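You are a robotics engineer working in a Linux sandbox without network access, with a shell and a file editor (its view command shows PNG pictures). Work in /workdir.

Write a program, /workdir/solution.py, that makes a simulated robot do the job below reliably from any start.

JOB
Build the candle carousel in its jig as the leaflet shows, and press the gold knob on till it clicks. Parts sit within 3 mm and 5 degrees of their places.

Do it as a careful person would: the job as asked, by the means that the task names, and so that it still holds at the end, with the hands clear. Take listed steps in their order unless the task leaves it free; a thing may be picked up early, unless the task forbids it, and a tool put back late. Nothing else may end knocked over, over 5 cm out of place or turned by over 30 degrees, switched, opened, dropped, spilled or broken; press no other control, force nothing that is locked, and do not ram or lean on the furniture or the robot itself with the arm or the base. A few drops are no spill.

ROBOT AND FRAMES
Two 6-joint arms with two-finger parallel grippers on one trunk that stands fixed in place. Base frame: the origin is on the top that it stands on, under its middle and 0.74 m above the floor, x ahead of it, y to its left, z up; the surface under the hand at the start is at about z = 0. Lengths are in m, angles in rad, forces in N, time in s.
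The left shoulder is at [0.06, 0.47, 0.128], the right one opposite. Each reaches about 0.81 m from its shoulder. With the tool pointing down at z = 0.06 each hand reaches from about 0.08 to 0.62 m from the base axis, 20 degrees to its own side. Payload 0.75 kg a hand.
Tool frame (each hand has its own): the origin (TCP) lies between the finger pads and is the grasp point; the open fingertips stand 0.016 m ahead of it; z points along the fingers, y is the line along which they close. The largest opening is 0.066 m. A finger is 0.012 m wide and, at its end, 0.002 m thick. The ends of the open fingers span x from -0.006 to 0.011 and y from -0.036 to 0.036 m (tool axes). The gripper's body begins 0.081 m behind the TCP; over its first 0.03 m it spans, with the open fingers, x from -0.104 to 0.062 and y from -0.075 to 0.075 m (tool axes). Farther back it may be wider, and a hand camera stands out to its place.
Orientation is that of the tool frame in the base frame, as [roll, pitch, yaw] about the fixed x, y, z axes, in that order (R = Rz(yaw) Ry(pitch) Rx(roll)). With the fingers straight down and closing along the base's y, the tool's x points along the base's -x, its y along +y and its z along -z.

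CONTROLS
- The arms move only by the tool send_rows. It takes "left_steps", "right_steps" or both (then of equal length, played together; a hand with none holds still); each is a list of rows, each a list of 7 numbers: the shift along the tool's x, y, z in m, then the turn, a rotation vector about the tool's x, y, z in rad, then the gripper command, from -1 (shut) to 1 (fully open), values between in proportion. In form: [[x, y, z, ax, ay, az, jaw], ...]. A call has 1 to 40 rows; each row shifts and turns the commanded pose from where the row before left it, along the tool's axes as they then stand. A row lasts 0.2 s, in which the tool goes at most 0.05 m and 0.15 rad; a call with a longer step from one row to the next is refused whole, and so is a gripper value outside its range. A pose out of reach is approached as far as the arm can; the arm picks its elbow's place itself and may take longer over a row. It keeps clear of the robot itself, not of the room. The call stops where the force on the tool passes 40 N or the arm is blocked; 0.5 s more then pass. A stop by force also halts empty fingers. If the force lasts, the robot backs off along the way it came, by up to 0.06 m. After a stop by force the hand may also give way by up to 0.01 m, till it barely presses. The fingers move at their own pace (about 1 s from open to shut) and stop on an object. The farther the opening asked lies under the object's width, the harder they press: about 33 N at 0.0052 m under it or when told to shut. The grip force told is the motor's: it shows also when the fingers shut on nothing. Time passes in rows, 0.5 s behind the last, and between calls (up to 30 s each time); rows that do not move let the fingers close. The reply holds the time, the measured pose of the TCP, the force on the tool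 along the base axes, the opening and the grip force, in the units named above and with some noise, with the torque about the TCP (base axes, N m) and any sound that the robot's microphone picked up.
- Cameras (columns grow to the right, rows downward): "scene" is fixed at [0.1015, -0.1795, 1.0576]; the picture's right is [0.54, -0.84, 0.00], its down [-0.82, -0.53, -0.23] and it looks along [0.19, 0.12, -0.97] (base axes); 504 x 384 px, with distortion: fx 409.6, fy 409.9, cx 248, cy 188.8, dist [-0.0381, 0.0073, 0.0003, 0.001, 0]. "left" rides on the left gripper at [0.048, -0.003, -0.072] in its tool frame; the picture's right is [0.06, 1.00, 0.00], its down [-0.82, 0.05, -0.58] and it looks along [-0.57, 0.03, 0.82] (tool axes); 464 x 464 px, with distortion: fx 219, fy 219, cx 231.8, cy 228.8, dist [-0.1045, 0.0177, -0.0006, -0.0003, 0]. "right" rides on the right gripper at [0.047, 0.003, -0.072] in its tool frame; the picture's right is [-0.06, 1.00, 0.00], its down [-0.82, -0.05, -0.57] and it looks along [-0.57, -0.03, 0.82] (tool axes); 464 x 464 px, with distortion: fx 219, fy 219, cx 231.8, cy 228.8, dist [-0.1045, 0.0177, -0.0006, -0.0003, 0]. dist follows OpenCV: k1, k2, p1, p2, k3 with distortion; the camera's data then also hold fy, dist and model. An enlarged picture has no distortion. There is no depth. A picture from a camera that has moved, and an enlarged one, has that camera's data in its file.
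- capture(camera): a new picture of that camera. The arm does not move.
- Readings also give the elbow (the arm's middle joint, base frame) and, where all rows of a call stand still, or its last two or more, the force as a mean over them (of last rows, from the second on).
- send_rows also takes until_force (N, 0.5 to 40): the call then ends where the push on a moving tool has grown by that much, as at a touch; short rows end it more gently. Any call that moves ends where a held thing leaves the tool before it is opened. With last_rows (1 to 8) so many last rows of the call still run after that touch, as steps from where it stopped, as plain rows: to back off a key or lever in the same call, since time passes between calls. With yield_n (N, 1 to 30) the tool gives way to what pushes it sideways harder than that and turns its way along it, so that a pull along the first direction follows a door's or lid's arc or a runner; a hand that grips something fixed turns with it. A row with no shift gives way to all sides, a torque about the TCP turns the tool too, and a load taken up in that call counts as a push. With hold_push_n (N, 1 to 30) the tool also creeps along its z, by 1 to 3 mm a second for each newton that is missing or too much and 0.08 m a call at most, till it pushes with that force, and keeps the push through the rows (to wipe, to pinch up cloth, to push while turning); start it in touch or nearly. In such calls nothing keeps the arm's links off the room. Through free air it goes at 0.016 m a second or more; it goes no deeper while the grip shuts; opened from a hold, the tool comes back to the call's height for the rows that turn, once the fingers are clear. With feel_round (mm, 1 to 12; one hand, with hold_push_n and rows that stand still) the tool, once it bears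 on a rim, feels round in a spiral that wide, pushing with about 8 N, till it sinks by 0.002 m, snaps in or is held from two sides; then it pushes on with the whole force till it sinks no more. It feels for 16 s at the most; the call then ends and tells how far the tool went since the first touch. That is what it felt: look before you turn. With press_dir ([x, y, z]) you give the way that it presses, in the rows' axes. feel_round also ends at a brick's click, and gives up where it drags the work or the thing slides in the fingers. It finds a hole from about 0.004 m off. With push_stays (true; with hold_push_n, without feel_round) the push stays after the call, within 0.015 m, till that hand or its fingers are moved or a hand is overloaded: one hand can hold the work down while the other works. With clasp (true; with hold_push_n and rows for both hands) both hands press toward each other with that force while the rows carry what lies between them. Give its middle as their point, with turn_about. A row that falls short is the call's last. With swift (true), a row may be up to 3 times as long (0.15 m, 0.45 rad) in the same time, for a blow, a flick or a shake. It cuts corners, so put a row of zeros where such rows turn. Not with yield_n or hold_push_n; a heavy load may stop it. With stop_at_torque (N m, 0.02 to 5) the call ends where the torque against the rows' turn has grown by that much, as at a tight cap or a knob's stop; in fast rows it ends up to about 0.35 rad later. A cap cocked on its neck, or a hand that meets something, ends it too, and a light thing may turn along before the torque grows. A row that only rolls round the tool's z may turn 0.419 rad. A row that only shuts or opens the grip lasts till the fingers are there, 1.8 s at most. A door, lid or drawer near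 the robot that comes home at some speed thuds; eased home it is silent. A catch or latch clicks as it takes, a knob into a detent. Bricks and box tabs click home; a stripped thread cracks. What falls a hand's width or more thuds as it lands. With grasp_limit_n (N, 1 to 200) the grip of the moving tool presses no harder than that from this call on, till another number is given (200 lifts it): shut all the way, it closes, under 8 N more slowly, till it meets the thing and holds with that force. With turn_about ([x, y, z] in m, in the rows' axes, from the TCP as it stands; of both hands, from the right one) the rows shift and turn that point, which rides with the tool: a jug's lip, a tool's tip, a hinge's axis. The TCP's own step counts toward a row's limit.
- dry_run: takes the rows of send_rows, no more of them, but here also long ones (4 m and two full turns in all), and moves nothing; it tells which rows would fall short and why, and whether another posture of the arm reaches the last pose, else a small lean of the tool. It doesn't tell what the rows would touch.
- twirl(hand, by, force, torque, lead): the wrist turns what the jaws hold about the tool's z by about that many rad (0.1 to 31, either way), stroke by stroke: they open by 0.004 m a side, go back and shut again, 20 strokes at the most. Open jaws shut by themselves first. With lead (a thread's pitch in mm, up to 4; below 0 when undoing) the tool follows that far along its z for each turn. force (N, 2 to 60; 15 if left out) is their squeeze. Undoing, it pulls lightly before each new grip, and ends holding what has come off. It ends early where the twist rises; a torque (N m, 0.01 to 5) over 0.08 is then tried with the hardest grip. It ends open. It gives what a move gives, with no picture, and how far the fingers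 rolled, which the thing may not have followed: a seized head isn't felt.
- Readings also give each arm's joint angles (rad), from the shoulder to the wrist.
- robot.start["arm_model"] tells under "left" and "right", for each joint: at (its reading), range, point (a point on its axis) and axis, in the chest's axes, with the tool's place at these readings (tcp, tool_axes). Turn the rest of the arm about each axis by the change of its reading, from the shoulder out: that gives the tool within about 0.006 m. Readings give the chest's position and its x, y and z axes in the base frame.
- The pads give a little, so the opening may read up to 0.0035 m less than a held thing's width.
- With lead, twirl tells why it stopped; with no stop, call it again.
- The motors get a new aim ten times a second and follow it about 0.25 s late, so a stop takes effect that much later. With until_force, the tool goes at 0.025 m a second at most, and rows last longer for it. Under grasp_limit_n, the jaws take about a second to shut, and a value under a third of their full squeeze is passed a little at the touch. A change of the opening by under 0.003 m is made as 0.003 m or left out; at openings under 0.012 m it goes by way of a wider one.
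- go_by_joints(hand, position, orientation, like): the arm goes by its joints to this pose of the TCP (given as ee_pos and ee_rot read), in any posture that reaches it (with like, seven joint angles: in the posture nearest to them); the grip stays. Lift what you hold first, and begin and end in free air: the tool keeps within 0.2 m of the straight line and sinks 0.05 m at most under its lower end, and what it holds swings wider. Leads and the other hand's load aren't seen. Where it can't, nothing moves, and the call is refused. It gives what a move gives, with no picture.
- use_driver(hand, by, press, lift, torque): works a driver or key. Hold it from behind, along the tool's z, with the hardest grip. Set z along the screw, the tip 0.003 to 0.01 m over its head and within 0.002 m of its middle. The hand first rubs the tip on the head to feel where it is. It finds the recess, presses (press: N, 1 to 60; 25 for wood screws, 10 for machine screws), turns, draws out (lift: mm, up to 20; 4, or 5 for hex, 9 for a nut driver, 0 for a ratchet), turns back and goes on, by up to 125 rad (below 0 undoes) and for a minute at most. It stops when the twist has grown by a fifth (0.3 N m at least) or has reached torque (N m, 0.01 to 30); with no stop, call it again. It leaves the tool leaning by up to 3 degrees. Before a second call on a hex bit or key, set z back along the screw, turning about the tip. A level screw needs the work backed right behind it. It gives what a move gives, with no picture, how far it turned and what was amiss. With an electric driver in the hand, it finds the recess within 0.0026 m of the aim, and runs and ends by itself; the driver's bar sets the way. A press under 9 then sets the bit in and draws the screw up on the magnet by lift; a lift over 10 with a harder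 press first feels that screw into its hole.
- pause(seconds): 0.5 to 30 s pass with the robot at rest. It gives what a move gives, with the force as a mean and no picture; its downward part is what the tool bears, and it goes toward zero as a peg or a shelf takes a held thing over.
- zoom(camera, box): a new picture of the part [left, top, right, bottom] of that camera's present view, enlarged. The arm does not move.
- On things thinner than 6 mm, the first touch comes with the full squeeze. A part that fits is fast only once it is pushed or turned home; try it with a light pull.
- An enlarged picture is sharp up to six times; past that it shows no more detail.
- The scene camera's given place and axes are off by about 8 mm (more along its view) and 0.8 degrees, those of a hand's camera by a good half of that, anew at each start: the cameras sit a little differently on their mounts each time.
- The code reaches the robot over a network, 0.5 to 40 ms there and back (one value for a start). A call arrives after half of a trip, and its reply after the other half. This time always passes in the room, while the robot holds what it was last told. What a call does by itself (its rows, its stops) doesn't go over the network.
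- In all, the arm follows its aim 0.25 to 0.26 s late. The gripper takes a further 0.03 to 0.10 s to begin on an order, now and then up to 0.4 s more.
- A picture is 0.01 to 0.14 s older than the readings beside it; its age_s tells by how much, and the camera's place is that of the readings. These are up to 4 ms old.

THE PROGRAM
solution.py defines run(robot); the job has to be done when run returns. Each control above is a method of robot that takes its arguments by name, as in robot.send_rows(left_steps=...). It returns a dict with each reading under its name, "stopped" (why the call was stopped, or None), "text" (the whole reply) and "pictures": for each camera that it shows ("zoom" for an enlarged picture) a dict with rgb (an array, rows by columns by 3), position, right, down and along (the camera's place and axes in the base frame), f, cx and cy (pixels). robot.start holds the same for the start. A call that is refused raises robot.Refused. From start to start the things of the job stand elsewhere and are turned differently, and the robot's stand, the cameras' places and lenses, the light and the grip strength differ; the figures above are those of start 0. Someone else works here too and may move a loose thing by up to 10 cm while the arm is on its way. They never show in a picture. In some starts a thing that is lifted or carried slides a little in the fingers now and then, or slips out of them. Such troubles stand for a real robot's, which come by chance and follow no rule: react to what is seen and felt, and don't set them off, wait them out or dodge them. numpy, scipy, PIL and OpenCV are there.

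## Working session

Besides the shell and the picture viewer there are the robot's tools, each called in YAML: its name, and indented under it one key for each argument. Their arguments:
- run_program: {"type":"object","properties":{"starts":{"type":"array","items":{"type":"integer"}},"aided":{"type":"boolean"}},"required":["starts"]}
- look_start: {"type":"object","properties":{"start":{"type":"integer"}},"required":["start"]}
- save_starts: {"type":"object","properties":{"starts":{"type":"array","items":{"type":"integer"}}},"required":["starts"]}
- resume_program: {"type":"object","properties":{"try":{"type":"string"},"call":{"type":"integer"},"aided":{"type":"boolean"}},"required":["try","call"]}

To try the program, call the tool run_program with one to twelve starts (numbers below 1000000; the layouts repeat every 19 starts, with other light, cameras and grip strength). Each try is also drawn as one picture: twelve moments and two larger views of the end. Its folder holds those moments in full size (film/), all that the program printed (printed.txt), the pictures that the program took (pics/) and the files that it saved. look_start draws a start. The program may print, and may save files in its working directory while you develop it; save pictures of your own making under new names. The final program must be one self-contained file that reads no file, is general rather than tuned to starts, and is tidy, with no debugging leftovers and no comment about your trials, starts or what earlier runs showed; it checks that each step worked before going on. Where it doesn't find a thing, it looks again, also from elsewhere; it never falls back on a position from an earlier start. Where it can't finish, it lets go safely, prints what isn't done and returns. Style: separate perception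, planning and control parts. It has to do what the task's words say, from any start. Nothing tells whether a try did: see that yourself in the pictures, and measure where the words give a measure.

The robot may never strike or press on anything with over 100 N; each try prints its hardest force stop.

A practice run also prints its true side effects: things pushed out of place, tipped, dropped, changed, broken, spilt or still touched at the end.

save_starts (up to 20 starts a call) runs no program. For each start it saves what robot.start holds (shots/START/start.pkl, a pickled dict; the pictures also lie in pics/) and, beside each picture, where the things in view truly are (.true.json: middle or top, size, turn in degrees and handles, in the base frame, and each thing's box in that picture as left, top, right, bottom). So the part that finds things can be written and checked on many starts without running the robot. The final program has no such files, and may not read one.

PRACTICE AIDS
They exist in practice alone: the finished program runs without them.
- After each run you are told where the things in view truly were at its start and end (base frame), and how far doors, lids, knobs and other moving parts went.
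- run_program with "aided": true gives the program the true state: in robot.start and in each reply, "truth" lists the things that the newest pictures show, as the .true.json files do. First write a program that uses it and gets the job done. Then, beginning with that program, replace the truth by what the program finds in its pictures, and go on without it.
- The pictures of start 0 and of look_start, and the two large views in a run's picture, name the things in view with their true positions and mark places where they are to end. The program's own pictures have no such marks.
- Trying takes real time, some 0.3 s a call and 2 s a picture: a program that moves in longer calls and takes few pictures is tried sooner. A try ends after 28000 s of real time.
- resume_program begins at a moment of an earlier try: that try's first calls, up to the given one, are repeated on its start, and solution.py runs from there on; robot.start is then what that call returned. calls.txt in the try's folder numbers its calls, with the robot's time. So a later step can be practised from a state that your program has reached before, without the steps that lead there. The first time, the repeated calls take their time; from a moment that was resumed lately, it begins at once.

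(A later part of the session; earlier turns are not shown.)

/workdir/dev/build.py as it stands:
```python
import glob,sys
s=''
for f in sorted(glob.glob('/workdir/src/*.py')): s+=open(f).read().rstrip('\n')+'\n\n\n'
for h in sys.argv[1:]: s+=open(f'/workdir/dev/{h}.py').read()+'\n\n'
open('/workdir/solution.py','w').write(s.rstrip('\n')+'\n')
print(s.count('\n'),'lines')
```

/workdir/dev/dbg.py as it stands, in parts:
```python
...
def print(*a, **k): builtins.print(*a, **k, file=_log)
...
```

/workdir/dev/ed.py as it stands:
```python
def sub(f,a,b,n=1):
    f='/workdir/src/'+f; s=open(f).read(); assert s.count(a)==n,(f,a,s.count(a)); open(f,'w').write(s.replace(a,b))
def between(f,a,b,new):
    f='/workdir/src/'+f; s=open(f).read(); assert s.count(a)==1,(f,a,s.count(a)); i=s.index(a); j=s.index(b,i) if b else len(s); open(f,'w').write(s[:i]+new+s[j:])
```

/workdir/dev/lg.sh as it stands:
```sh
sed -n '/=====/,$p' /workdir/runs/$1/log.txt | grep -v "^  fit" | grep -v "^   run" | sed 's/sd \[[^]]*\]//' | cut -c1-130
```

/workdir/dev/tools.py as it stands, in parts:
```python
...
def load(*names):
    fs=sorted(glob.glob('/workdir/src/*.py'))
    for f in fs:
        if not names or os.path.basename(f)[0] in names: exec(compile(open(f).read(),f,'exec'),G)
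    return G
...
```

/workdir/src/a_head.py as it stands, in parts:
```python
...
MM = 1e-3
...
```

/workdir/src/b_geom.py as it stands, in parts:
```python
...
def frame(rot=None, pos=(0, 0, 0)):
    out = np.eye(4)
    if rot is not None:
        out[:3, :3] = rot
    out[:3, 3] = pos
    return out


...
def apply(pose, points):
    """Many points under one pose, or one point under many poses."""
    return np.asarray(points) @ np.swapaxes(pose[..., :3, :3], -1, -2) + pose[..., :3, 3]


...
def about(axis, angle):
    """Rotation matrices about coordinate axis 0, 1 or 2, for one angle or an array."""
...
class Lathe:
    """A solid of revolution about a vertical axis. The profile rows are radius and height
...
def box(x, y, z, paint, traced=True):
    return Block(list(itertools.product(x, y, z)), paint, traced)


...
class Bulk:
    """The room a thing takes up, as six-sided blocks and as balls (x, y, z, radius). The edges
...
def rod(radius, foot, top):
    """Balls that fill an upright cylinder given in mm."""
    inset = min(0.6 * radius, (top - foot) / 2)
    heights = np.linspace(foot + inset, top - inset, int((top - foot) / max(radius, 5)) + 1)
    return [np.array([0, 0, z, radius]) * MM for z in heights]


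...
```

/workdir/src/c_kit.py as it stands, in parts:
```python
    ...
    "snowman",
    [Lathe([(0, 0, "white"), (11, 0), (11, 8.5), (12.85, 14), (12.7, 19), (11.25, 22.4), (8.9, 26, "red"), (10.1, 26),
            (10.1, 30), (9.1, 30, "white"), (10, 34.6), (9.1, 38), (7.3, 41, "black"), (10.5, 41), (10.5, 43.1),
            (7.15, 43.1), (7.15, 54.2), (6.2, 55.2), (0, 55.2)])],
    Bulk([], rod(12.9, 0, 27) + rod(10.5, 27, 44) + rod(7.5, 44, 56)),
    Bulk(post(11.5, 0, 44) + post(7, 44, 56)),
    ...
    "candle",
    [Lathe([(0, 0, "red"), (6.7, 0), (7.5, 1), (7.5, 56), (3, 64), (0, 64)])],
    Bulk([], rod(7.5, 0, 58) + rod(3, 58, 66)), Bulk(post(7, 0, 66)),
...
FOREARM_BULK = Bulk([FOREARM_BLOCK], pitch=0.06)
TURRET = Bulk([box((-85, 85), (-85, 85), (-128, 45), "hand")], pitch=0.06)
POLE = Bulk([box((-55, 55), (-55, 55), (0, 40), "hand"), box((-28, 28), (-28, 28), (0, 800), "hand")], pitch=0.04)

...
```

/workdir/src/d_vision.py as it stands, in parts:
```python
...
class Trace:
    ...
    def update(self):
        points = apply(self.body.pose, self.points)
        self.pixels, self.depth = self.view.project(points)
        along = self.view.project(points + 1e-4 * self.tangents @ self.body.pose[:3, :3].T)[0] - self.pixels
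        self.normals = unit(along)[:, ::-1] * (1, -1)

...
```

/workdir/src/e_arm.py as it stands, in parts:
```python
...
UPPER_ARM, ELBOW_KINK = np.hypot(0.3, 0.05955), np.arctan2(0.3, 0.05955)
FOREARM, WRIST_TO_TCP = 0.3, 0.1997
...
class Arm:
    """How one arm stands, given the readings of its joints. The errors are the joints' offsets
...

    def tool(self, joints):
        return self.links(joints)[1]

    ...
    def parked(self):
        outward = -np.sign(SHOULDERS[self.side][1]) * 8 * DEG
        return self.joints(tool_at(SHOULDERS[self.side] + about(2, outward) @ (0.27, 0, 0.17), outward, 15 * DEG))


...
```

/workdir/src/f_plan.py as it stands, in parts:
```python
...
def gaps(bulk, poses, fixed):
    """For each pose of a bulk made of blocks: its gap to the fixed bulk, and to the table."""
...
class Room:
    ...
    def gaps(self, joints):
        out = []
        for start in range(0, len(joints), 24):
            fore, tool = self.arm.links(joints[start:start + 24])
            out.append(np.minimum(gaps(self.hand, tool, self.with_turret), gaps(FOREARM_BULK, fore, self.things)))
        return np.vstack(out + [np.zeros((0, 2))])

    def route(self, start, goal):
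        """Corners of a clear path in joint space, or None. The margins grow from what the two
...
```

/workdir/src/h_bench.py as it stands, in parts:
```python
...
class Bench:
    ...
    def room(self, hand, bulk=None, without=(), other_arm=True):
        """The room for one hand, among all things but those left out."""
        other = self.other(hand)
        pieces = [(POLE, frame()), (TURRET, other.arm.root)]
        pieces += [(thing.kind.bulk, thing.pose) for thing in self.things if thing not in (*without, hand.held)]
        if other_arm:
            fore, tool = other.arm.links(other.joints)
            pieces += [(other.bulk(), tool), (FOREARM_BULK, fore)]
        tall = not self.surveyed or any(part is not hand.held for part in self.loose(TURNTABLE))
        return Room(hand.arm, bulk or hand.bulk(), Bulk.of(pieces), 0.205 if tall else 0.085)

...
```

View /workdir/start0/pics/000_scene.png

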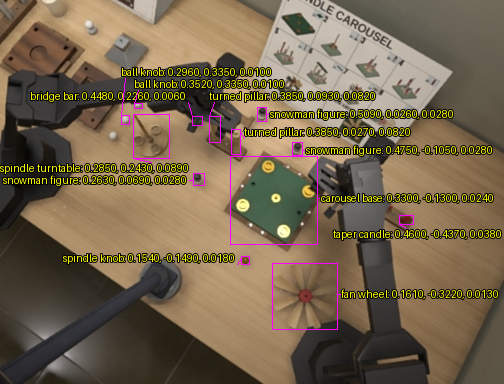

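```bash
cd /workdir; grep -n "candle" runs/021_start6/log.txt | head -12 | cut -c1-220; for s in 0 12 13 15; do sh dev/lg.sh 021_start$s | grep -A1 -B1 "^pushed 1" | grep -v "^--" | grep watch | cut -c1-70 | head -9; echo; done; sh dev/lg.sh 021_start0 | sed -n '/===== candle/,$p' | head -40
```

```text
109:===== candle right 35.0 56.273945663365076 Seat 416.7
110:  fit 65 inspect: candle 0.90 [ 1.82 -0.74 -0.14 -0.27  0.26 -0.  ]
111:  fit 66 inspect: candle 0.87 [ 0.21 -0.1   0.79  0.03 -0.56  0.  ]
112:  fit 67 inspect: candle 0.88 [-0.38  0.41  0.49  0.19 -0.41  0.  ]
114:gripped candle right 0.0137
115:  fit 68 observe: candle 0.86 [-1.26 -0.49 -1.39 -0.36  1.6   0.01]
116:  fit 69 observe: candle 0.85 [-0.16 -0.69 -0.24  0.4  -1.06 -0.01]; lens 0.87 [ 0.13 -0.76 -0.5   0.05  0.09  0.19]; lens 0.76 [-0.46  0.94  0.2   0.03 -0.03 -0.06]; base 0.77
118:  fit 70 observe: candle 0.69 [ 0.01 -0.37  1.43 -0.58  0.3   0.01]; lens 0.79 [-0.39 -0.52 -0.68 -0.01 -0.17 -0.02]; lens 0.73 [ 0.06 -0.45 -0.24 -0.06  0.14 -0.04]; base 0.77
121:  fit 71 observe: candle 0.80 [-0.23 -0.63  0.57 -0.79  0.46  0.01]; lens 0.79 [-0.13 -0.48 -0.48 -0.16 -0.13  0.07]; lens 0.74 [ 0.   -0.52 -0.16 -0.04  0.17 -0.01]; base 0.74
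123:  fit 72 observe: candle 0.82 [-0.56 -0.8   0.17 -0.87  0.63  0.01]; lens 0.80 [-0.01 -0.81  0.12 -0.26  0.05  0.27]; lens 0.74 [ 0.   -0.48  0.02 -0.03  0.17 -0.01]; base 0.74
126:  fit 73 observe: candle 0.80 [-1.08 -1.21  0.16 -1.35  1.27  0.01]; lens 0.79 [-0.02 -0.88 -0.08 -0.18 -0.01  0.23]; lens 0.73 [-0.06 -0.81  0.02  0.    0.16  0.02]; base 0.74
129:  fit 74 observe: candle 0.79 [-1.1  -1.06  0.33 -1.11  1.29 -0.  ]; lens 0.79 [-0.15 -0.87  0.   -0.21 -0.09  0.15]; lens 0.74 [-0.09 -0.78  0.02  0.    0.17  0.03]; base 0.74
watch [-0.11 -0.09  0.14] lean [ 0.52 -0.59] [0.14 0.14] 0.85 [-0.3, 0
watch [-0.09 -0.08 -0.01] lean [-0.15  0.03] [ 0.12 -0.01] 0.87 [2.9, 
watch [ 0.09 -0.02  1.28] lean [-0.41 -0.4 ] [0.09 1.28] 0.76 [0.4, -0
watch [0.31 0.14 1.07] lean [-0.14 -0.09] [0.34 1.07] 0.83 [-6.1, -3.4
watch [0.09 0.05 1.17] lean [0.28 0.15] [0.1  1.17] 0.70 [0.9, -0.9, 5
watch [-0.05  0.03  0.9 ] lean [0.03 0.01] [0.06 0.9 ] 0.79 [3.8, -7.2
watch [ 0.04 -0.05  1.3 ] lean [0.96 0.5 ] [0.07 1.3 ] 0.78 [-0.7, -0.
watch [-0.01 -0.03  0.91] lean [-0.11  0.06] [0.03 0.91] 0.84 [1.8, 3.
watch [-0.11  0.41  2.06] lean [0.72 0.67] [0.42 2.06] 0.92 [-1.2, -2.

watch [-0.55 -0.36  0.07] lean [-0.27 -0.07] [0.65 0.07] 0.85 [0.3, 0.
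watch [-1.02  0.17 -0.48] lean [0.15 0.48] [ 1.03 -0.48] 0.84 [1.5, 5.
watch [0.08 0.29 0.1 ] lean [-0.5   0.06] [0.3 0.1] 0.84 [0.2, 0.5, 1.
watch [-0.01  0.29  0.03] lean [-0.21  0.02] [0.29 0.03] 0.85 [1.0, 4.
watch [-0.1  -0.    0.98] lean [-0.54  0.76] [0.1  0.98] 0.74 [-0.8, 3
watch [-0.05  0.06  0.75] lean [ 0.12 -0.2 ] [0.08 0.75] 0.75 [-1.0, -
watch [0.06 0.11 0.82] lean [-0.3   0.59] [0.13 0.82] 0.68 [0.2, -1.7,
watch [-0.04 -0.01  0.96] lean [-0.09 -0.08] [0.04 0.96] 0.73 [3.9, 3.
watch [-0.09  0.1   0.97] lean [0.33 0.17] [0.14 0.97] 0.73 [-0.1, -0.

watch [ 1.48 -0.1   0.28] lean [0.07 0.96] [1.49 0.28] 0.73 [0.2, 0.2,
watch [ 1.07 -0.38 -0.14] lean [-0.05  0.56] [ 1.13 -0.14] 0.81 [0.9, 
watch [-1.18  0.02  0.24] lean [-0.02 -0.14] [1.18 0.39] 0.97 [0.5, -0
watch [-0.5  -0.03  0.17] lean [-0.23 -0.13] [0.51 0.22] 0.99 [0.5, -6
watch [0.18 0.43 0.03] lean [0.06 0.39] [0.47 0.03] 0.88 [-0.1, -1.5, 
watch [0.14 0.39 0.09] lean [-0.23 -0.03] [0.41 0.09] 0.88 [3.1, 4.1, 
watch [-0.07  0.21  1.02] lean [ 0.17 -0.33] [0.22 1.02] 0.54 [-3.7, -
watch [-0.02  0.14  0.84] lean [-0.15  0.34] [0.15 0.84] 0.63 [-7.3, -
watch [0.05 0.07 1.03] lean [0.02 0.34] [0.08 1.03] 0.70 [0.0, 0.3, 6.

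watch [-0.3   0.42  0.17] lean [0.06 0.3 ] [0.52 0.17] 0.76 [1.1, -0.4
watch [-0.26  0.64 -0.27] lean [-0.38  0.36] [ 0.69 -0.27] 0.81 [1.3, 
watch [ 0.4  -0.   -0.06] lean [ 0.11 -0.04] [ 0.4  -0.06] 0.87 [0.1, 
watch [0.36 0.09 0.04] lean [-0.23  0.06] [0.37 0.04] 0.89 [-0.2, 0.9,
watch [ 0.08 -0.05  1.17] lean [0.   0.06] [0.1  1.17] 0.68 [-1.4, 0.2
watch [-0.03  0.07  1.03] lean [ 0.03 -0.18] [0.08 1.03] 0.76 [0.4, -0
watch [-0.05  0.07  1.12] lean [ 0.18 -0.07] [0.08 1.12] 0.64 [-0.3, -
watch [-0.1   0.02  1.01] lean [ 0.17 -0.03] [0.1  1.01] 0.79 [0.3, 1.
watch [0.06 0.   1.46] lean [ 0.39 -0.08] [0.06 1.46] 0.72 [1.3, -0.6,

===== candle right 35.0 56.273945663365076 Seat 383.9
reached [ 0.4   0.16  0.18  0.2  -0.14  0.09]
gripped candle right 0.0137
watch [-1.33 -0.93 31.19] lean [0.77 0.05] [ 1.62 31.19] 0.89 [0.2, -0.4, 1.0] 0.0134
watch [ 0.13  0.52 17.17] lean [ 0.01 -0.05] [ 0.54 17.17] 0.82 [0.3, 0.3, 1.7] 0.0134
watch [-0.19 -0.08 16.44] lean [-0.1  -0.11] [ 0.2  16.44] 0.83 [0.0, 0.6, 2.0] 0.0134
enter 13.0
watch [-0.02  0.45  8.57] lean [-0.07  0.06] [0.45 8.57] 0.93 [-1.1, -0.5, 2.8] 0.0134
watch [-0.11  0.41  2.06] lean [0.72 0.67] [0.42 2.06] 0.92 [-1.2, -2.2, 8.9] 0.0134
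pushed 1 []
watch [-0.33  0.15  2.3 ] lean [2.4 1.7] [0.36 2.3 ] 0.88 [-1.1, -1.7, 10.6] 0.0134
pushed 3 []
watch [-0.51  0.07  2.41] lean [3.18 2.17] [0.52 2.41] 0.89 [-0.6, 0.1, 12.8] 0.0134
pushed 5 []
watch [-2.46 -1.33 15.45] lean [2.5 1. ] [ 2.79 15.45] 0.78 [-0.1, 1.8, 1.7] 0.0134
watch [ 0.17 -0.18 16.26] lean [ 0.19 -0.05] [ 0.25 16.26] 0.77 [-0.9, 0.7, 2.2] 0.0134
enter 13.0
watch [-0.23 -0.46  9.14] lean [0.24 0.15] [0.52 9.14] 0.92 [0.9, 0.9, 2.1] 0.0134
watch [-0.19  0.47  2.04] lean [0.16 0.28] [0.51 2.04] 0.92 [-0.8, 0.4, 5.3] 0.0134
pushed 1 []
watch [-0.11  0.44  2.09] lean [0.3  0.54] [0.45 2.09] 0.90 [-1.3, 1.2, 8.8] 0.0134
pushed 3 []
watch [-0.1   0.33  2.01] lean [0.33 0.57] [0.35 2.01] 0.89 [-0.6, -1.0, 11.7] 0.0134
pushed 5 []
watch [-1.5  -1.37 16.  ] lean [2.09 1.19] [ 2.03 16.  ] 0.82 [-0.8, 1.0, 2.4] 0.0134
watch [ 0.29  0.48 16.5 ] lean [ 0.1  -0.19] [ 0.56 16.5 ] 0.77 [0.4, 0.7, 0.9] 0.0134
enter 13.0
watch [-0.54  0.15  9.42] lean [0.18 0.02] [0.56 9.42] 0.91 [0.9, 0.0, 1.5] 0.0134
!!!!! the candle doesn't go in
Traceback (most recent call last):
  File "solution.py", line 2007, in run
    try: j.build(); print("DONE")
         ~~~~~~~^^
  File "solution.py", line 1912, in build
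    self.fitter.make(move)
    ~~~~~~~~~~~~~~~~^^^^^^
  File "solution.py", line 1679, in make
    self.place(move.hand, move.seat)
    ~~~~~~~~~~^^^^^^^^^^^^^^^^^^^^^^
  File "solution.py", line 1823, in place
```

```bash
cd /workdir/dev; python3 - <<'E'
from ed import *
sub('c_kit.py','(7.5, 1), (7.5, 56), (3, 64), (0, 64)','(7.5, 1), (7.5, 58), (3, 66), (0, 66)')
between('c_kit.py','    [Lathe([(0, 0, "white"), (11, 0)','    Bulk([], rod(12.9','''    [Lathe([(0, 0, "white"), (11, 0), (11, 9.4), (12.85, 14.9), (12.7, 19.9), (11.25, 23.3), (8.9, 27, "red"), (10.1, 27),
            (10.1, 31), (9.1, 31, "white"), (10, 35.5), (9.1, 39), (7.3, 42, "black"), (10.5, 42), (10.5, 44),
            (7.15, 44), (7.15, 55), (6.2, 56), (0, 56)])],
''')
sub('c_kit.py','''POLE = Bulk(''','''SIDE_BOUND, FAR_BOUND = 575, 770    # walls may stand right beyond the arms' feet and the leaflet
BOUNDS = Bulk([box((-900, 1500), side * np.array([SIDE_BOUND, 1500]), (-100, 1500), "white") for side in (1, -1)]
              + [box((FAR_BOUND, 1500), (-1500, 1500), (-100, 1500), "white")], pitch=9)
POLE = Bulk(''')
sub('h_bench.py','pieces = [(POLE, frame()), (TURRET','pieces = [(BOUNDS, frame()), (POLE, frame()), (TURRET')
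sub('e_arm.py','''    def tool(self, joints):
        return self.links''','''    def kink(self, joints):
        """The corner of the upper arm, which sticks out behind the elbow."""
        q = np.moveaxis(joints + self.offsets, -1, 0)
        return apply(self.root, FOREARM * (about(2, q[0]) @ about(1, q[1]))[..., 2])

    def tool(self, joints):
        return self.links''')
sub('f_plan.py','''            out.append(np.minimum(gaps(self.hand, tool, self.with_turret), gaps(FOREARM_BULK, fore, self.things)))
        return np.vstack(out + [np.zeros((0, 2))])''','''            out.append(np.minimum(gaps(self.hand, tool, self.with_turret), gaps(FOREARM_BULK, fore, self.things)))
        out = np.vstack(out + [np.zeros((0, 2))])
        out[:, 0] = np.minimum(out[:, 0], (SIDE_BOUND - 35) * MM - np.abs(self.arm.kink(joints)[:, 1]))
        return out''')
E
cat > y1.py <<'E'
from tools import *
g=load(); globals().update(g)
for s in (3,5,8,10,14,16,17):
    S=pickle.load(open(f'../runs/021_start{s}/sends.pkl','rb'))
    e=S[-1]; a=Arm(e['side']); 
    E=np.vstack([Arm(x['side']).kink(x['cmds']) for x in S[:-1] if x['side']=='right']); print(a.kink(e['q']).round(3),'   earlier kink min',E.min(0).round(3), a.kink(a.parked()).round(3), a.parked())
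E
python3 y1.py; timeout 500 python3 sim.py 3 4 15 14 10 5:1 15:2
```

```text
[-0.04 -0.55  0.4 ]    earlier kink min [-0.07 -0.51  0.35] [-0.07 -0.49  0.4 ] [ 0.14 -0.44  1.79 -0.    1.53  0.  ]
[-0.04 -0.55  0.4 ]    earlier kink min [-0.07 -0.51  0.35] [-0.07 -0.49  0.4 ] [ 0.14 -0.44  1.79 -0.    1.53  0.  ]
[-0.04 -0.55  0.4 ]    earlier kink min [-0.07 -0.52  0.35] [-0.07 -0.49  0.4 ] [ 0.14 -0.44  1.79 -0.    1.53  0.  ]
[-0.04 -0.55  0.4 ]    earlier kink min [-0.07 -0.52  0.34] [-0.07 -0.49  0.4 ] [ 0.14 -0.44  1.79 -0.    1.53  0.  ]
[-0.03 -0.55  0.4 ]    earlier kink min [-0.07 -0.51  0.35] [-0.07 -0.49  0.4 ] [ 0.14 -0.44  1.79 -0.    1.53  0.  ]
[-0.05 -0.55  0.4 ]    earlier kink min [-0.07 -0.52  0.36] [-0.07 -0.49  0.4 ] [ 0.14 -0.44  1.79 -0.    1.53  0.  ]
[-0.05 -0.54  0.4 ]    earlier kink min [-0.07 -0.51  0.35] [-0.07 -0.49  0.4 ] [ 0.14 -0.44  1.79 -0.    1.53  0.  ]
3 0 11s 558s r3/0s c3.4/7 
4 0 11s 595s r3/0s c3.5/6 knR>
15 0 16s 643s r8/2s c3.4/8 knR> baL*
14 0 13s 545s r7/1s c3.0/5 nohelp
10 0 11s 529s r3/1s c3.2/6 
5 1 12s 536s r5/2s c3.2/5 
15 2 14s 631s r6/2s c3.2/5 baL*
```

```bash
cd /workdir/dev; python3 - <<'E'
from ed import *
sub('e_arm.py','FOREARM * (about(2, q[0]) @ about(1, q[1]))[..., 2])','UPPER_ARM * np.sin(ELBOW_KINK) * (about(2, q[0]) @ about(1, q[1]))[..., 2])')
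sub('f_plan.py','(SIDE_BOUND - 35)','(SIDE_BOUND - 42)')
E
cd ..; python3 dev/build.py dbg x3
```

```text
2022 lines
```

run_program:
  starts: [19,20,22,23,24,27,29,33,35,36]
  aided: true

```text
start 19: the program ran to its end; ended at 1032 s after 927 calls; force stops 0; side effects: none; picture: runs/022_start19/film.png
truly, at the start (base frame, m): spindle turntable middle [0.285, 0.243, 0.089], turned -144.0 degrees; snowman figure middle [0.509, 0.026, 0.028], turned -11.0 degrees; snowman figure middle [0.475, -0.105, 0.028], turned -14.0 degrees; snowman figure middle [0.263, 0.069, 0.028], turned -56.0 degrees; taper candle middle [0.46, -0.272, 0.038], turned -90.0 degrees; taper candle middle [0.46, -0.327, 0.038], turned -90.0 degrees; taper candle middle [0.46, -0.382, 0.038], turned -90.0 degrees; taper candle middle [0.46, -0.437, 0.038], turned -90.0 degrees; turned pillar middle [0.385, 0.093, 0.082], turned -90.0 degrees; turned pillar middle [0.385, 0.027, 0.082], turned -90.0 degrees; bridge bar middle [0.448, 0.226, 0.006], turned 49.0 degrees; fan wheel middle [0.161, -0.322, 0.013], turned -86.0 degrees; spindle knob middle [0.154, -0.149, 0.018], turned 63.0 degrees; carousel base middle [0.33, -0.13, 0.024], turned -90.0 degrees; ball knob middle [0.352, 0.335, 0.01], turned 0.0 degrees; ball knob middle [0.296, 0.335, 0.01], turned 0.0 degrees
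truly, at the end (base frame, m): spindle turntable middle [0.329, -0.131, 0.115], turned -65.0 degrees; snowman figure middle [0.355, -0.149, 0.062], turned 70.0 degrees; snowman figure middle [0.301, -0.144, 0.062], turned -117.0 degrees; snowman figure middle [0.332, -0.1, 0.062], turned 163.0 degrees; taper candle middle [0.268, -0.068, 0.056], turned 19.0 degrees; taper candle middle [0.268, -0.193, 0.056], turned -28.0 degrees; taper candle middle [0.391, -0.193, 0.056], turned 163.0 degrees; taper candle middle [0.392, -0.069, 0.056], turned 166.0 degrees; turned pillar middle [0.329, -0.201, 0.084], turned 1.0 degrees; turned pillar middle [0.329, -0.061, 0.084], turned -164.0 degrees; bridge bar middle [0.329, -0.131, 0.153], turned -90.0 degrees; fan wheel middle [0.153, -0.32, 0.013], turned -96.0 degrees; spindle knob middle [0.154, -0.149, 0.018], turned 63.0 degrees; carousel base middle [0.329, -0.131, 0.024], turned -90.0 degrees; ball knob middle [0.24, 0.335, 0.01], turned 0.0 degrees; ball knob middle [0.296, 0.335, 0.01], turned 0.0 degrees

start 20: the program ran to its end; ended at 201 s after 148 calls; force stops 0; side effects: none; picture: runs/022_start20/film.png
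truly, at the start (base frame, m): spindle turntable middle [0.348, 0.397, 0.089], turned 91.0 degrees; snowman figure middle [0.404, 0.3, 0.028], turned -46.0 degrees; snowman figure middle [0.151, 0.069, 0.028], turned -35.0 degrees; snowman figure middle [0.49, -0.071, 0.028], turned -41.0 degrees; taper candle middle [0.46, -0.122, 0.038], turned -90.0 degrees; taper candle middle [0.46, -0.177, 0.038], turned -90.0 degrees; taper candle middle [0.46, -0.232, 0.038], turned -90.0 degrees; turned pillar middle [0.385, 0.243, 0.082], turned -90.0 degrees; turned pillar middle [0.385, 0.177, 0.082], turned -90.0 degrees; bridge bar middle [0.132, 0.232, 0.006], turned -92.0 degrees; fan wheel middle [0.192, -0.249, 0.013], turned 151.0 degrees; spindle knob middle [0.537, -0.007, 0.018], turned 115.0 degrees; carousel base middle [0.33, 0.02, 0.024], turned -90.0 degrees; carousel leaflet middle [0.679, 0.02, 0.133], turned -90.0 degrees; ball knob middle [0.352, 0.485, 0.01], turned 0.0 degrees; ball knob middle [0.296, 0.485, 0.01], turned 0.0 degrees
truly, at the end (base frame, m): spindle turntable middle [0.287, 0.309, 0.089], turned 73.0 degrees; snowman figure middle [0.404, 0.3, 0.028], turned -46.0 degrees; snowman figure middle [0.151, 0.069, 0.028], turned -35.0 degrees; snowman figure middle [0.49, -0.071, 0.028], turned -41.0 degrees; taper candle middle [0.46, -0.122, 0.038], turned -90.0 degrees; taper candle middle [0.46, -0.177, 0.038], turned -90.0 degrees; taper candle middle [0.46, -0.232, 0.038], turned -90.0 degrees; taper candle middle [0.46, -0.287, 0.038], turned -90.0 degrees; turned pillar middle [0.385, 0.243, 0.082], turned -90.0 degrees; turned pillar middle [0.385, 0.177, 0.082], turned -90.0 degrees; bridge bar middle [0.132, 0.232,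 0.006], turned -92.0 degrees; fan wheel middle [0.192, -0.249, 0.013], turned 151.0 degrees; spindle knob middle [0.186, -0.087, 0.018], turned 108.0 degrees; ball knob middle [0.296, 0.485, 0.01], turned 0.0 degrees; ball knob middle [0.352, 0.485, 0.01], turned 0.0 degrees; ball knob middle [0.24, 0.485, 0.01], turned 0.0 degrees

start 22: the program ran to its end; ended at 709 s after 612 calls; force stops 0; side effects: carousel candle2 is still touched; picture: runs/022_start22/film.png
truly, at the start (base frame, m): spindle turntable middle [0.498, 0.001, 0.089], turned -57.0 degrees; snowman figure middle [0.371, 0.423, 0.028], turned -50.0 degrees; snowman figure middle [0.362, 0.365, 0.028], turned -26.0 degrees; snowman figure middle [0.076, 0.143, 0.028], turned 106.0 degrees; taper candle middle [0.46, -0.122, 0.038], turned -90.0 degrees; taper candle middle [0.46, -0.177, 0.038], turned -90.0 degrees; taper candle middle [0.46, -0.232, 0.038], turned -90.0 degrees; taper candle middle [0.46, -0.287, 0.038], turned -90.0 degrees; turned pillar middle [0.385, 0.243, 0.082], turned -90.0 degrees; turned pillar middle [0.385, 0.177, 0.082], turned -90.0 degrees; bridge bar middle [0.513, 0.259, 0.006], turned -88.0 degrees; fan wheel middle [0.173, -0.187, 0.013], turned 158.0 degrees; spindle knob middle [0.526, -0.346, 0.018], turned -73.0 degrees; carousel base middle [0.33, 0.02, 0.024], turned -90.0 degrees; carousel leaflet middle [0.679, 0.02, 0.133], turned -90.0 degrees; ball knob middle [0.352, 0.485, 0.01], turned 0.0 degrees
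truly, at the end (base frame, m): spindle turntable middle [0.329, 0.02, 0.115], turned -46.0 degrees; snowman figure middle [0.359, 0.011, 0.062], turned 88.0 degrees; snowman figure middle [0.322, 0.05, 0.062], turned -158.0 degrees; snowman figure middle [0.307, -0.002, 0.062], turned -6.0 degrees; taper candle middle [0.392, -0.042, 0.056], turned -29.0 degrees; taper candle middle [0.267, 0.081, 0.056], turned -60.0 degrees; taper candle middle [0.391, 0.082, 0.068], turned -62.0 degrees; taper candle middle [0.267, -0.043, 0.056], turned -134.0 degrees; turned pillar middle [0.385, 0.243, 0.082], turned -90.0 degrees; turned pillar middle [0.385, 0.177, 0.082], turned -90.0 degrees; bridge bar middle [0.513, 0.259, 0.006], turned -88.0 degrees; fan wheel middle [0.173, -0.187, 0.013], turned 158.0 degrees; spindle knob middle [0.526, -0.346, 0.018], turned -73.0 degrees; carousel base middle [0.329, 0.019, 0.024], turned -90.0 degrees; ball knob middle [0.24, 0.485, 0.01], turned 0.0 degrees; ball knob middle [0.408, 0.485, 0.01], turned 0.0 degrees

start 23: the program ran to its end; ended at 320 s after 250 calls; force stops 0; side effects: none; picture: runs/022_start23/film.png
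truly, at the start (base frame, m): spindle turntable middle [0.111, -0.172, 0.089], turned -161.0 degrees; snowman figure middle [0.263, 0.14, 0.028], turned -45.0 degrees; snowman figure middle [0.295, 0.089, 0.028], turned -119.0 degrees; snowman figure middle [0.089, -0.064, 0.028], turned 42.0 degrees; taper candle middle [0.46, -0.322, 0.038], turned -90.0 degrees; taper candle middle [0.46, -0.377, 0.038], turned -90.0 degrees; taper candle middle [0.46, -0.432, 0.038], turned -90.0 degrees; taper candle middle [0.46, -0.487, 0.038], turned -90.0 degrees; turned pillar middle [0.385, 0.043, 0.082], turned -90.0 degrees; turned pillar middle [0.385, -0.023, 0.082], turned -90.0 degrees; bridge bar middle [0.506, -0.155, 0.006], turned -64.0 degrees; fan wheel middle [0.298, -0.491, 0.013], turned -100.0 degrees; spindle knob middle [0.197, -0.27, 0.018], turned 63.0 degrees; tin roof middle [0.465, 0.41, 0.035], turned -90.0 degrees; square top frame middle [0.3, 0.41, 0.017], turned -90.0 degrees; lantern base middle [0.32, 0.61, 0.015], turned -90.0 degrees
truly, at the end (base frame, m): spindle turntable middle [0.33, -0.18, 0.115], turned 163.0 degrees; snowman figure middle [0.346, -0.211, 0.068], turned 62.0 degrees; snowman figure middle [0.295, 0.089, 0.028], turned -119.0 degrees; snowman figure middle [0.089, -0.064, 0.028], turned 42.0 degrees; taper candle middle [0.46, -0.322, 0.038], turned -90.0 degrees; taper candle middle [0.46, -0.377, 0.038], turned -90.0 degrees; taper candle middle [0.46, -0.432, 0.038], turned -90.0 degrees; taper candle middle [0.46, -0.487, 0.038], turned -90.0 degrees; turned pillar middle [0.385, 0.043, 0.082], turned -90.0 degrees; turned pillar middle [0.385, -0.023, 0.082], turned -90.0 degrees; bridge bar middle [0.506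, -0.155, 0.006], turned -64.0 degrees; fan wheel middle [0.298, -0.491, 0.013], turned -100.0 degrees; spindle knob middle [0.227, 0.021, 0.018], turned -177.0 degrees; carousel base middle [0.33, -0.18, 0.024], turned -90.0 degrees; carousel leaflet middle [0.679, -0.18, 0.133], turned -90.0 degrees; ball knob middle [0.408, 0.285, 0.01], turned 0.0 degrees

start 24: the program ran to its end; ended at 185 s after 128 calls; force stops 0; side effects: carousel table is still touched; picture: runs/022_start24/film.png
truly, at the start (base frame, m): spindle turntable middle [0.127, 0.152, 0.089], turned 92.0 degrees; snowman figure middle [0.325, 0.197, 0.028], turned 121.0 degrees; snowman figure middle [0.459, 0.303, 0.028], turned 57.0 degrees; snowman figure middle [0.486, -0.053, 0.028], turned -96.0 degrees; taper candle middle [0.46, -0.122, 0.038], turned -90.0 degrees; taper candle middle [0.46, -0.177, 0.038], turned -90.0 degrees; taper candle middle [0.46, -0.232, 0.038], turned -90.0 degrees; taper candle middle [0.46, -0.287, 0.038], turned -90.0 degrees; turned pillar middle [0.385, 0.243, 0.082], turned -90.0 degrees; turned pillar middle [0.385, 0.177, 0.082], turned -90.0 degrees; bridge bar middle [0.337, 0.375, 0.006], turned 159.0 degrees; fan wheel middle [0.169, -0.207, 0.013], turned 118.0 degrees; spindle knob middle [0.484, 0.158, 0.018], turned 111.0 degrees; carousel base middle [0.33, 0.02, 0.024], turned -90.0 degrees; carousel leaflet middle [0.643, -0.044, 0.133], turned -90.0 degrees; ball knob middle [0.296, 0.485, 0.01], turned 0.0 degrees
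truly, at the end (base frame, m): spindle turntable middle [0.328, 0.028, 0.133], turned 23.0 degrees; snowman figure middle [0.325, 0.197, 0.028], turned 121.0 degrees; snowman figure middle [0.486, -0.053, 0.028], turned -96.0 degrees; taper candle middle [0.46, -0.122, 0.038], turned -90.0 degrees; taper candle middle [0.46, -0.177, 0.038], turned -90.0 degrees; taper candle middle [0.46, -0.232, 0.038], turned -90.0 degrees; taper candle middle [0.46, -0.287, 0.038], turned -90.0 degrees; turned pillar middle [0.385, 0.243, 0.082], turned -90.0 degrees; turned pillar middle [0.385, 0.177, 0.082], turned -90.0 degrees; bridge bar middle [0.337, 0.375, 0.006], turned 159.0 degrees; fan wheel middle [0.169, -0.207, 0.013], turned 118.0 degrees; spindle knob middle [0.484, 0.158, 0.018], turned 111.0 degrees; carousel base middle [0.33, 0.02, 0.024], turned -90.0 degrees; ball knob middle [0.296, 0.485, 0.01], turned 0.0 degrees; ball knob middle [0.352, 0.485, 0.01], turned 0.0 degrees; ball knob middle [0.24, 0.485, 0.01], turned 0.0 degrees

start 27: the program ran to its end; ended at 1314 s after 1246 calls; force stops 0; side effects: carousel tip is still touched; picture: runs/022_start27/film.png
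truly, at the start (base frame, m): spindle turntable middle [0.123, 0.229, 0.089], turned -110.0 degrees; snowman figure middle [0.165, -0.013, 0.028], turned -41.0 degrees; snowman figure middle [0.481, 0.012, 0.028], turned 162.0 degrees; snowman figure middle [0.117, 0.102, 0.028], turned 17.0 degrees; taper candle middle [0.46, -0.122, 0.038], turned -90.0 degrees; taper candle middle [0.46, -0.177, 0.038], turned -90.0 degrees; taper candle middle [0.46, -0.232, 0.038], turned -90.0 degrees; taper candle middle [0.46, -0.287, 0.038], turned -90.0 degrees; turned pillar middle [0.385, 0.243, 0.082], turned -90.0 degrees; turned pillar middle [0.385, 0.177, 0.082], turned -90.0 degrees; bridge bar middle [0.301, 0.326, 0.006], turned -98.0 degrees; fan wheel middle [0.27, -0.218, 0.013], turned -73.0 degrees; spindle knob middle [0.401, -0.332, 0.018], turned 10.0 degrees; carousel base middle [0.33, 0.02, 0.024], turned -90.0 degrees; carousel leaflet middle [0.675, 0.019, 0.133], turned -89.0 degrees; ball knob middle [0.352, 0.485, 0.01], turned 0.0 degrees
truly, at the end (base frame, m): spindle turntable middle [0.331, 0.021, 0.133], turned -157.0 degrees; snowman figure middle [0.362, 0.018, 0.08], turned -51.0 degrees; snowman figure middle [0.313, -0.003, 0.079], turned 128.0 degrees; snowman figure middle [0.32, 0.051, 0.08], turned 128.0 degrees; taper candle middle [0.268, 0.082, 0.056], turned -64.0 degrees; taper candle middle [0.392, -0.042, 0.056], turned -22.0 degrees; taper candle middle [0.268, -0.042, 0.056], turned 30.0 degrees; turned pillar middle [0.33, 0.09, 0.084], turned 7.0 degrees; turned pillar middle [0.33, -0.05, 0.084], turned -24.0 degrees; bridge bar middle [0.33, 0.02, 0.153], turned -90.0 degrees; fan wheel middle [0.33, 0.02,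 0.198], turned -49.0 degrees; spindle knob middle [0.33, 0.019, 0.229], turned 74.0 degrees; carousel base middle [0.33, 0.02, 0.024], turned -90.0 degrees; carousel leaflet middle [0.675, 0.019, 0.133], turned -89.0 degrees; ball knob middle [0.352, 0.485, 0.01], turned 0.0 degrees; ball knob middle [0.296, 0.485, 0.01], turned 0.0 degrees

start 29: the program ran to its end; ended at 607 s after 535 calls; force stops 0; side effects: carousel candle2 is still touched; picture: runs/022_start29/film.png
truly, at the start (base frame, m): spindle turntable middle [0.242, 0.262, 0.089], turned 83.0 degrees; snowman figure middle [0.132, 0.309, 0.028], turned 80.0 degrees; snowman figure middle [0.259, 0.376, 0.028], turned -57.0 degrees; snowman figure middle [0.488, 0.056, 0.028], turned 43.0 degrees; taper candle middle [0.46, -0.122, 0.038], turned -90.0 degrees; taper candle middle [0.46, -0.177, 0.038], turned -90.0 degrees; taper candle middle [0.46, -0.232, 0.038], turned -90.0 degrees; taper candle middle [0.46, -0.287, 0.038], turned -90.0 degrees; turned pillar middle [0.385, 0.243, 0.082], turned -90.0 degrees; turned pillar middle [0.385, 0.177, 0.082], turned -90.0 degrees; bridge bar middle [0.484, 0.36, 0.006], turned 22.0 degrees; fan wheel middle [0.228, -0.219, 0.013], turned -156.0 degrees; spindle knob middle [0.587, -0.213, 0.018], turned -54.0 degrees; carousel base middle [0.33, 0.02, 0.024], turned -90.0 degrees; carousel leaflet middle [0.672, 0.035, 0.133], turned -91.0 degrees; ball knob middle [0.352, 0.485, 0.01], turned 0.0 degrees
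truly, at the end (base frame, m): spindle turntable middle [0.33, 0.02, 0.115], turned -8.0 degrees; snowman figure middle [0.358, 0.031, 0.062], turned -106.0 degrees; snowman figure middle [0.305, 0.039, 0.062], turned -145.0 degrees; snowman figure middle [0.325, -0.011, 0.062], turned 80.0 degrees; taper candle middle [0.392, -0.042, 0.056], turned -31.0 degrees; taper candle middle [0.268, 0.082, 0.056], turned -62.0 degrees; taper candle middle [0.458, -0.233, 0.084], turned -91.0 degrees; taper candle middle [0.268, -0.042, 0.056], turned -135.0 degrees; turned pillar middle [0.385, 0.243, 0.082], turned -90.0 degrees; turned pillar middle [0.385, 0.177, 0.082], turned -90.0 degrees; bridge bar middle [0.484, 0.36, 0.006], turned 22.0 degrees; fan wheel middle [0.228, -0.219, 0.013], turned -156.0 degrees; spindle knob middle [0.587, -0.213, 0.018], turned -54.0 degrees; carousel base middle [0.33, 0.02, 0.024], turned -90.0 degrees; carousel leaflet middle [0.672, 0.035, 0.133], turned -91.0 degrees

start 33: the program ran to its end; ended at 1126 s after 961 calls; force stops 0; side effects: carousel table is still touched; picture: runs/022_start33/film.png
truly, at the start (base frame, m): spindle turntable middle [0.241, 0.299, 0.089], turned -1.0 degrees; snowman figure middle [0.324, 0.188, 0.028], turned 69.0 degrees; snowman figure middle [0.271, 0.442, 0.028], turned -107.0 degrees; snowman figure middle [0.278, 0.395, 0.028], turned 96.0 degrees; taper candle middle [0.46, -0.122, 0.038], turned -90.0 degrees; taper candle middle [0.46, -0.177, 0.038], turned -90.0 degrees; taper candle middle [0.46, -0.232, 0.038], turned -90.0 degrees; taper candle middle [0.46, -0.287, 0.038], turned -90.0 degrees; turned pillar middle [0.385, 0.243, 0.082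], turned -90.0 degrees; turned pillar middle [0.385, 0.177, 0.082], turned -90.0 degrees; bridge bar middle [0.551, 0.269, 0.006], turned -55.0 degrees; fan wheel middle [0.201, -0.211, 0.013], turned 128.0 degrees; spindle knob middle [0.415, -0.155, 0.018], turned -178.0 degrees; carousel base middle [0.33, 0.02, 0.024], turned -90.0 degrees; ball knob middle [0.352, 0.485, 0.01], turned 0.0 degrees; ball knob middle [0.296, 0.485, 0.01], turned 0.0 degrees
truly, at the end (base frame, m): spindle turntable middle [0.332, 0.02, 0.115], turned 59.0 degrees; snowman figure middle [0.304, 0.005, 0.064], turned 39.0 degrees; snowman figure middle [0.357, 0.004, 0.062], turned 46.0 degrees; snowman figure middle [0.332, 0.051, 0.063], turned -75.0 degrees; taper candle middle [0.392, -0.042, 0.056], turned -102.0 degrees; taper candle middle [0.392, 0.082, 0.056], turned -47.0 degrees; taper candle middle [0.268, 0.082, 0.056], turned -112.0 degrees; taper candle middle [0.268, -0.042, 0.056], turned -121.0 degrees; turned pillar middle [0.331, 0.09, 0.084], turned 12.0 degrees; turned pillar middle [0.331, -0.05, 0.084], turned 44.0 degrees; bridge bar middle [0.333, 0.019, 0.153], turned -90.0 degrees; fan wheel middle [0.201, -0.211, 0.013], turned 128.0 degrees; spindle knob middle [0.415, -0.155, 0.018], turned -178.0 degrees; carousel base middle [0.33, 0.02, 0.024], turned -90.0 degrees; carousel leaflet middle [0.628, -0.065, 0.133], turned -91.0 degrees

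start 35: the program ran to its end; ended at 1139 s after 1117 calls; force stops 0; side effects: carousel fan is still touched; carousel tip is still touched; picture: runs/022_start35/film.png
truly, at the start (base frame, m): spindle turntable middle [0.088, 0.195, 0.089], turned 165.0 degrees; snowman figure middle [0.099, 0.314, 0.028], turned 3.0 degrees; snowman figure middle [0.325, 0.268, 0.028], turned 159.0 degrees; snowman figure middle [0.462, 0.016, 0.028], turned -97.0 degrees; taper candle middle [0.46, -0.122, 0.038], turned -90.0 degrees; taper candle middle [0.46, -0.177, 0.038], turned -90.0 degrees; taper candle middle [0.46, -0.232, 0.038], turned -90.0 degrees; taper candle middle [0.46, -0.287, 0.038], turned -90.0 degrees; turned pillar middle [0.385, 0.243, 0.082], turned -90.0 degrees; turned pillar middle [0.385, 0.177, 0.082], turned -90.0 degrees; bridge bar middle [0.533, 0.336, 0.006], turned -175.0 degrees; fan wheel middle [0.27, -0.229, 0.013], turned -159.0 degrees; spindle knob middle [0.522, -0.359, 0.018], turned 156.0 degrees; carousel base middle [0.33, 0.02, 0.024], turned -90.0 degrees; carousel leaflet middle [0.624, -0.037, 0.133], turned -97.0 degrees; ball knob middle [0.352, 0.485, 0.01], turned 0.0 degrees
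truly, at the end (base frame, m): spindle turntable middle [0.329, 0.019, 0.115], turned 116.0 degrees; snowman figure middle [0.328, -0.011, 0.062], turned -148.0 degrees; snowman figure middle [0.304, 0.037, 0.062], turned -63.0 degrees; taper candle middle [0.268, 0.082, 0.056], turned -65.0 degrees; taper candle middle [0.268, -0.042, 0.056], turned -69.0 degrees; taper candle middle [0.392, -0.042, 0.056], turned -16.0 degrees; taper candle middle [0.392, 0.082, 0.056], turned -45.0 degrees; turned pillar middle [0.33, 0.09, 0.084], turned -58.0 degrees; turned pillar middle [0.33, -0.05, 0.084], turned -22.0 degrees; bridge bar middle [0.329, 0.019, 0.153], turned 90.0 degrees; fan wheel middle [0.328, 0.018, 0.18], turned -133.0 degrees; spindle knob middle [0.328, 0.017, 0.212], turned -158.0 degrees; carousel base middle [0.33, 0.02, 0.024], turned -90.0 degrees; carousel leaflet middle [0.624, -0.037, 0.133], turned -97.0 degrees; ball knob middle [0.352, 0.485, 0.01], turned 0.0 degrees; ball knob middle [0.296, 0.485, 0.01], turned 0.0 degrees

start 36: the program ran to its end; ended at 1262 s after 1150 calls; force stops 0; side effects: carousel tip is still touched; picture: runs/022_start36/film.png
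truly, at the start (base frame, m): spindle turntable middle [0.24, 0.224, 0.089], turned 59.0 degrees; snowman figure middle [0.341, 0.313, 0.028], turned 26.0 degrees; snowman figure middle [0.475, 0.065, 0.028], turned -61.0 degrees; snowman figure middle [0.285, 0.405, 0.028], turned -80.0 degrees; taper candle middle [0.46, -0.122, 0.038], turned -90.0 degrees; taper candle middle [0.46, -0.177, 0.038], turned -90.0 degrees; taper candle middle [0.46, -0.232, 0.038], turned -90.0 degrees; taper candle middle [0.46, -0.287, 0.038], turned -90.0 degrees; turned pillar middle [0.385, 0.243, 0.082], turned -90.0 degrees; turned pillar middle [0.385, 0.177, 0.082], turned -90.0 degrees; bridge bar middle [0.486, 0.278, 0.018], turned -122.0 degrees; fan wheel middle [0.19, -0.248, 0.013], turned 38.0 degrees; spindle knob middle [0.363, -0.217, 0.018], turned -167.0 degrees; carousel base middle [0.33, 0.02, 0.024], turned -90.0 degrees; carousel leaflet middle [0.631, -0.046, 0.133], turned -83.0 degrees; ball knob middle [0.352, 0.485, 0.01], turned 0.0 degrees
truly, at the end (base frame, m): spindle turntable middle [0.329, 0.02, 0.118], turned 123.0 degrees; snowman figure middle [0.302, 0.034, 0.065], turned 132.0 degrees; snowman figure middle [0.331, -0.011, 0.065], turned -31.0 degrees; snowman figure middle [0.356, 0.037, 0.065], turned 65.0 degrees; taper candle middle [0.391, -0.042, 0.056], turned -34.0 degrees; taper candle middle [0.268, 0.082, 0.056], turned -61.0 degrees; taper candle middle [0.268, -0.042, 0.056], turned -130.0 degrees; turned pillar middle [0.33, 0.09, 0.084], turned 9.0 degrees; turned pillar middle [0.33, -0.05, 0.084], turned -24.0 degrees; bridge bar middle [0.33, 0.019, 0.153], turned -90.0 degrees; fan wheel middle [0.329, 0.02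, 0.183], turned -73.0 degrees; spindle knob middle [0.329, 0.02, 0.215], turned -158.0 degrees; carousel base middle [0.33, 0.02, 0.024], turned -90.0 degrees; carousel leaflet middle [0.631, -0.046, 0.133], turned -83.0 degrees; ball knob middle [0.296, 0.485, 0.01], turned 0.0 degrees; ball knob middle [0.352, 0.485, 0.01], turned 0.0 degrees
```

```bash
cd /workdir; cat > dev/tl.sh <<'E'
sh /workdir/dev/lg.sh $1 | grep -v '^  File\|^    \|^Traceback\|^<run\|^$' | sed 's/\(\.[0-9]\)[0-9]\{3,\}/\1/g; s/  */ /g; s/\[ /[/g; s/ \]/]/g' | tail -$2
E
for s in 19:6 20:4 22:22 23:22 24:16 29:5; do echo "--- $s"; sh dev/tl.sh 022_start${s%:*} ${s#*:}; done; tail -4 runs/022_start20/log.txt
```

```text
--- 19:6
watch [-0.14 0.25 -0.09] lean [-0.11 0.07] [0.45 -0.01] 0.95 [-0.2, 0.6, -2.1] 0.0
===== fan right 27.0 34.9 Seat 1008.2
reached [-0.54 -0.22 0.01 0.02 0.1 0.13]
gripped fan right 0.0
!!!!! the right arm was stopped: stopped in row 9 (right hand): the held thing left the tool; the commanded pose is now the measur
x()]), 8 * MM)
--- 20:4
gripped turntable left 0.0
slid [0.1 -4.11 -23.91 -2. -0.05 -0.01] 0.2 0.0
!!!!! the left arm was stopped: stopped in row 12 (left hand): the held thing left the tool; the commanded pose is now the measure
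", line 1523, in go
--- 22:22
enter 13.0
watch [-0.4 0.02 8.98] lean [-0.19 0.12] [0.4 8.98] 0.67 [7.6, 10.1, 0.7] 0.0
watch [-0.09 0.33 4.03] lean [-0.2 -0.17] [0.34 4.03] 0.70 [4.0, 8.5, 0.2] 0.0
pushed 1 []
watch [-0.41 0.03 6.6] lean [-0.12 -0.26] [0.41 6.6] 0.68 [1.6, 2.2, -0.6] 0.0
pushed 3 []
watch [-0.43 -0.35 4.5] lean [-0.11 -0.17] [0.56 4.5] 0.71 [-0.9, -2.2, -1.6] 0.0
pushed 5 []
watch [-0.33 1.47 20.71] lean [0.01 0.05] [1.51 20.71] 0.72 [4.8, 9.2, 0.8] 0.0
watch [0.37 0.63 20.45] lean [-0.18 -0.1] [0.73 20.45] 0.72 [2.3, 2.1, -0.6] 0.0
enter 13.0
watch [-0.25 -0.44 10.] lean [-0.03 0.1] [0.51 10.] 0.68 [6.3, 11.3, 0.4] 0.0
watch [0.25 0.31 4.66] lean [-0.18 -0.2] [0.39 4.66] 0.70 [5.0, 7.0, 1.4] 0.0
pushed 1 []
watch [-0.46 -0.16 4.36] lean [0.05 -0.34] [0.49 4.36] 0.71 [-1.2, -3.2, -1.6] 0.0
pushed 3 []
watch [-0.36 -0.07 3.58] lean [-0.2 -0.] [0.37 3.58] 0.68 [4.8, 5.6, 1.5] 0.0
pushed 5 []
watch [-0.52 -0.2 14.12] lean [0.25 0.39] [0.56 14.12] 0.65 [7.2, 10.8, -0.3] 0.0
enter 13.0
watch [-0.18 0.65 11.13] lean [-0.01 0.04] [0.68 11.13] 0.69 [5.9, 8.2, 1.6] 0.0
!!!!! the candle doesn't go in
--- 23:22
slid [0. 0. -6. 0. 0. 0.] 0.4 0.2
watch [4.04 1.48 34.87] lean [-1.01 -0.1] [4.3 34.87] 0.77 [-2.3, -1.7, -0.7] 0.0
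watch [-0.04 -0.53 20.93] lean [-0.25 -0.01] [0.53 20.93] 0.79 [0.7, 0.0, 1.1] 0.0
enter 18.0
watch [0.24 0.16 13.94] lean [-0.1 -0.1] [0.29 13.94] 0.81 [0.8, -0.1, 1.9] 0.0
watch [0.15 0.24 0.07] lean [-0.03 0.01] [0.28 0.07] 0.83 [1.2, -0.1, 5.7] 0.0
pushed 1 []
watch [0.15 0.22 0.04] lean [-0.04 0.06] [0.26 0.04] 0.87 [-4.8, -1.8, -1.2] 0.0
===== snowman right 45.0 42.7 Seat 233.8
reached [-0.74 -0.63 0.36 0.03 -0.03 0.02]
gripped snowman right 0.0
watch [0.91 1.75 29.8] lean [-0.96 0.75] [1.97 29.8] 0.68 [3.7, 1.5, -1.6] 0.0
watch [0.12 -0.62 8.61] lean [0.17 0.06] [0.63 8.61] 0.67 [0.2, -0.5, 2.1] 0.0
watch [0.04 0.63 9.28] lean [0.27 0.25] [0.63 9.28] 0.68 [0.8, -0.9, 2.3] 0.0
watch [-0.18 -0.26 9.25] lean [-0.05 -0.24] [0.32 9.25] 0.69 [0.9, 0.3, 1.3] 0.0
enter 6.0
watch [0.13 -0.19 1.27] lean [0.14 0.08] [0.23 1.27] 0.77 [1.2, -0.2, 1.4] 0.0
watch [0.12 -0.12 0.02] lean [0.13 -0.07] [0.17 0.02] 0.75 [0.2, -0.4, 1.9] 0.0
pushed 1 []
slid [0. 0. 11. 0. 0. 0.] -0.0 -0.1
watch [1.21 1.47 8.47] lean [0.29 0.38] [1.9 8.47] 0.36 [-5.4, -1.9, 0.0] 0.0
!!!!! the snowman doesn't sit right
--- 24:16
===== turntable right 45.0 125.7 Seat 146.5
reached [0.33 0.57 -0.07 0.08 0.14 0.13]
gripped turntable right 0.0
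watch [-6.74 11.08 58.17] lean [-0.6 -1.55] [12.97 58.17] 0.13 [-1.6, 0.4, 13.3] 0.004
slid [-9.63 -7.55 -22.01 -3.7 4.72 0.14] 0.1 0.0
watch [-3.57 12.84 18.42] lean [1.07 -3.57] [13.33 18.42] 0.61 [0.6, 2.0, 33.5] 0.004
!!!!! send_rows was refused: row 1 steps farther than a row can; nothing moved
 ~~~~~~~~^^^^^^
--- 29:5
watch [0.12 0.52 -0.11] lean [0.09 -0.58] [0.53 -0.11] 0.90 [2.9, 3.6, -1.2] 0.0
===== candle right 20.0 46.5 Seat 589.6
reached [-0.17 -0.16 0.3 -0.22 0.2 -0.12]
gripped candle right 0.0
!!!!! the candle can't be seated with this grip
  File "solution.py", line 1343, in send
    raise Trouble(f"the {self.side} arm was stopped: {reply['stopped']}")
<run_path>.Trouble: the left arm was stopped: stopped in row 12 (left hand): the held thing left the tool; the commanded pose is now the measured one
```

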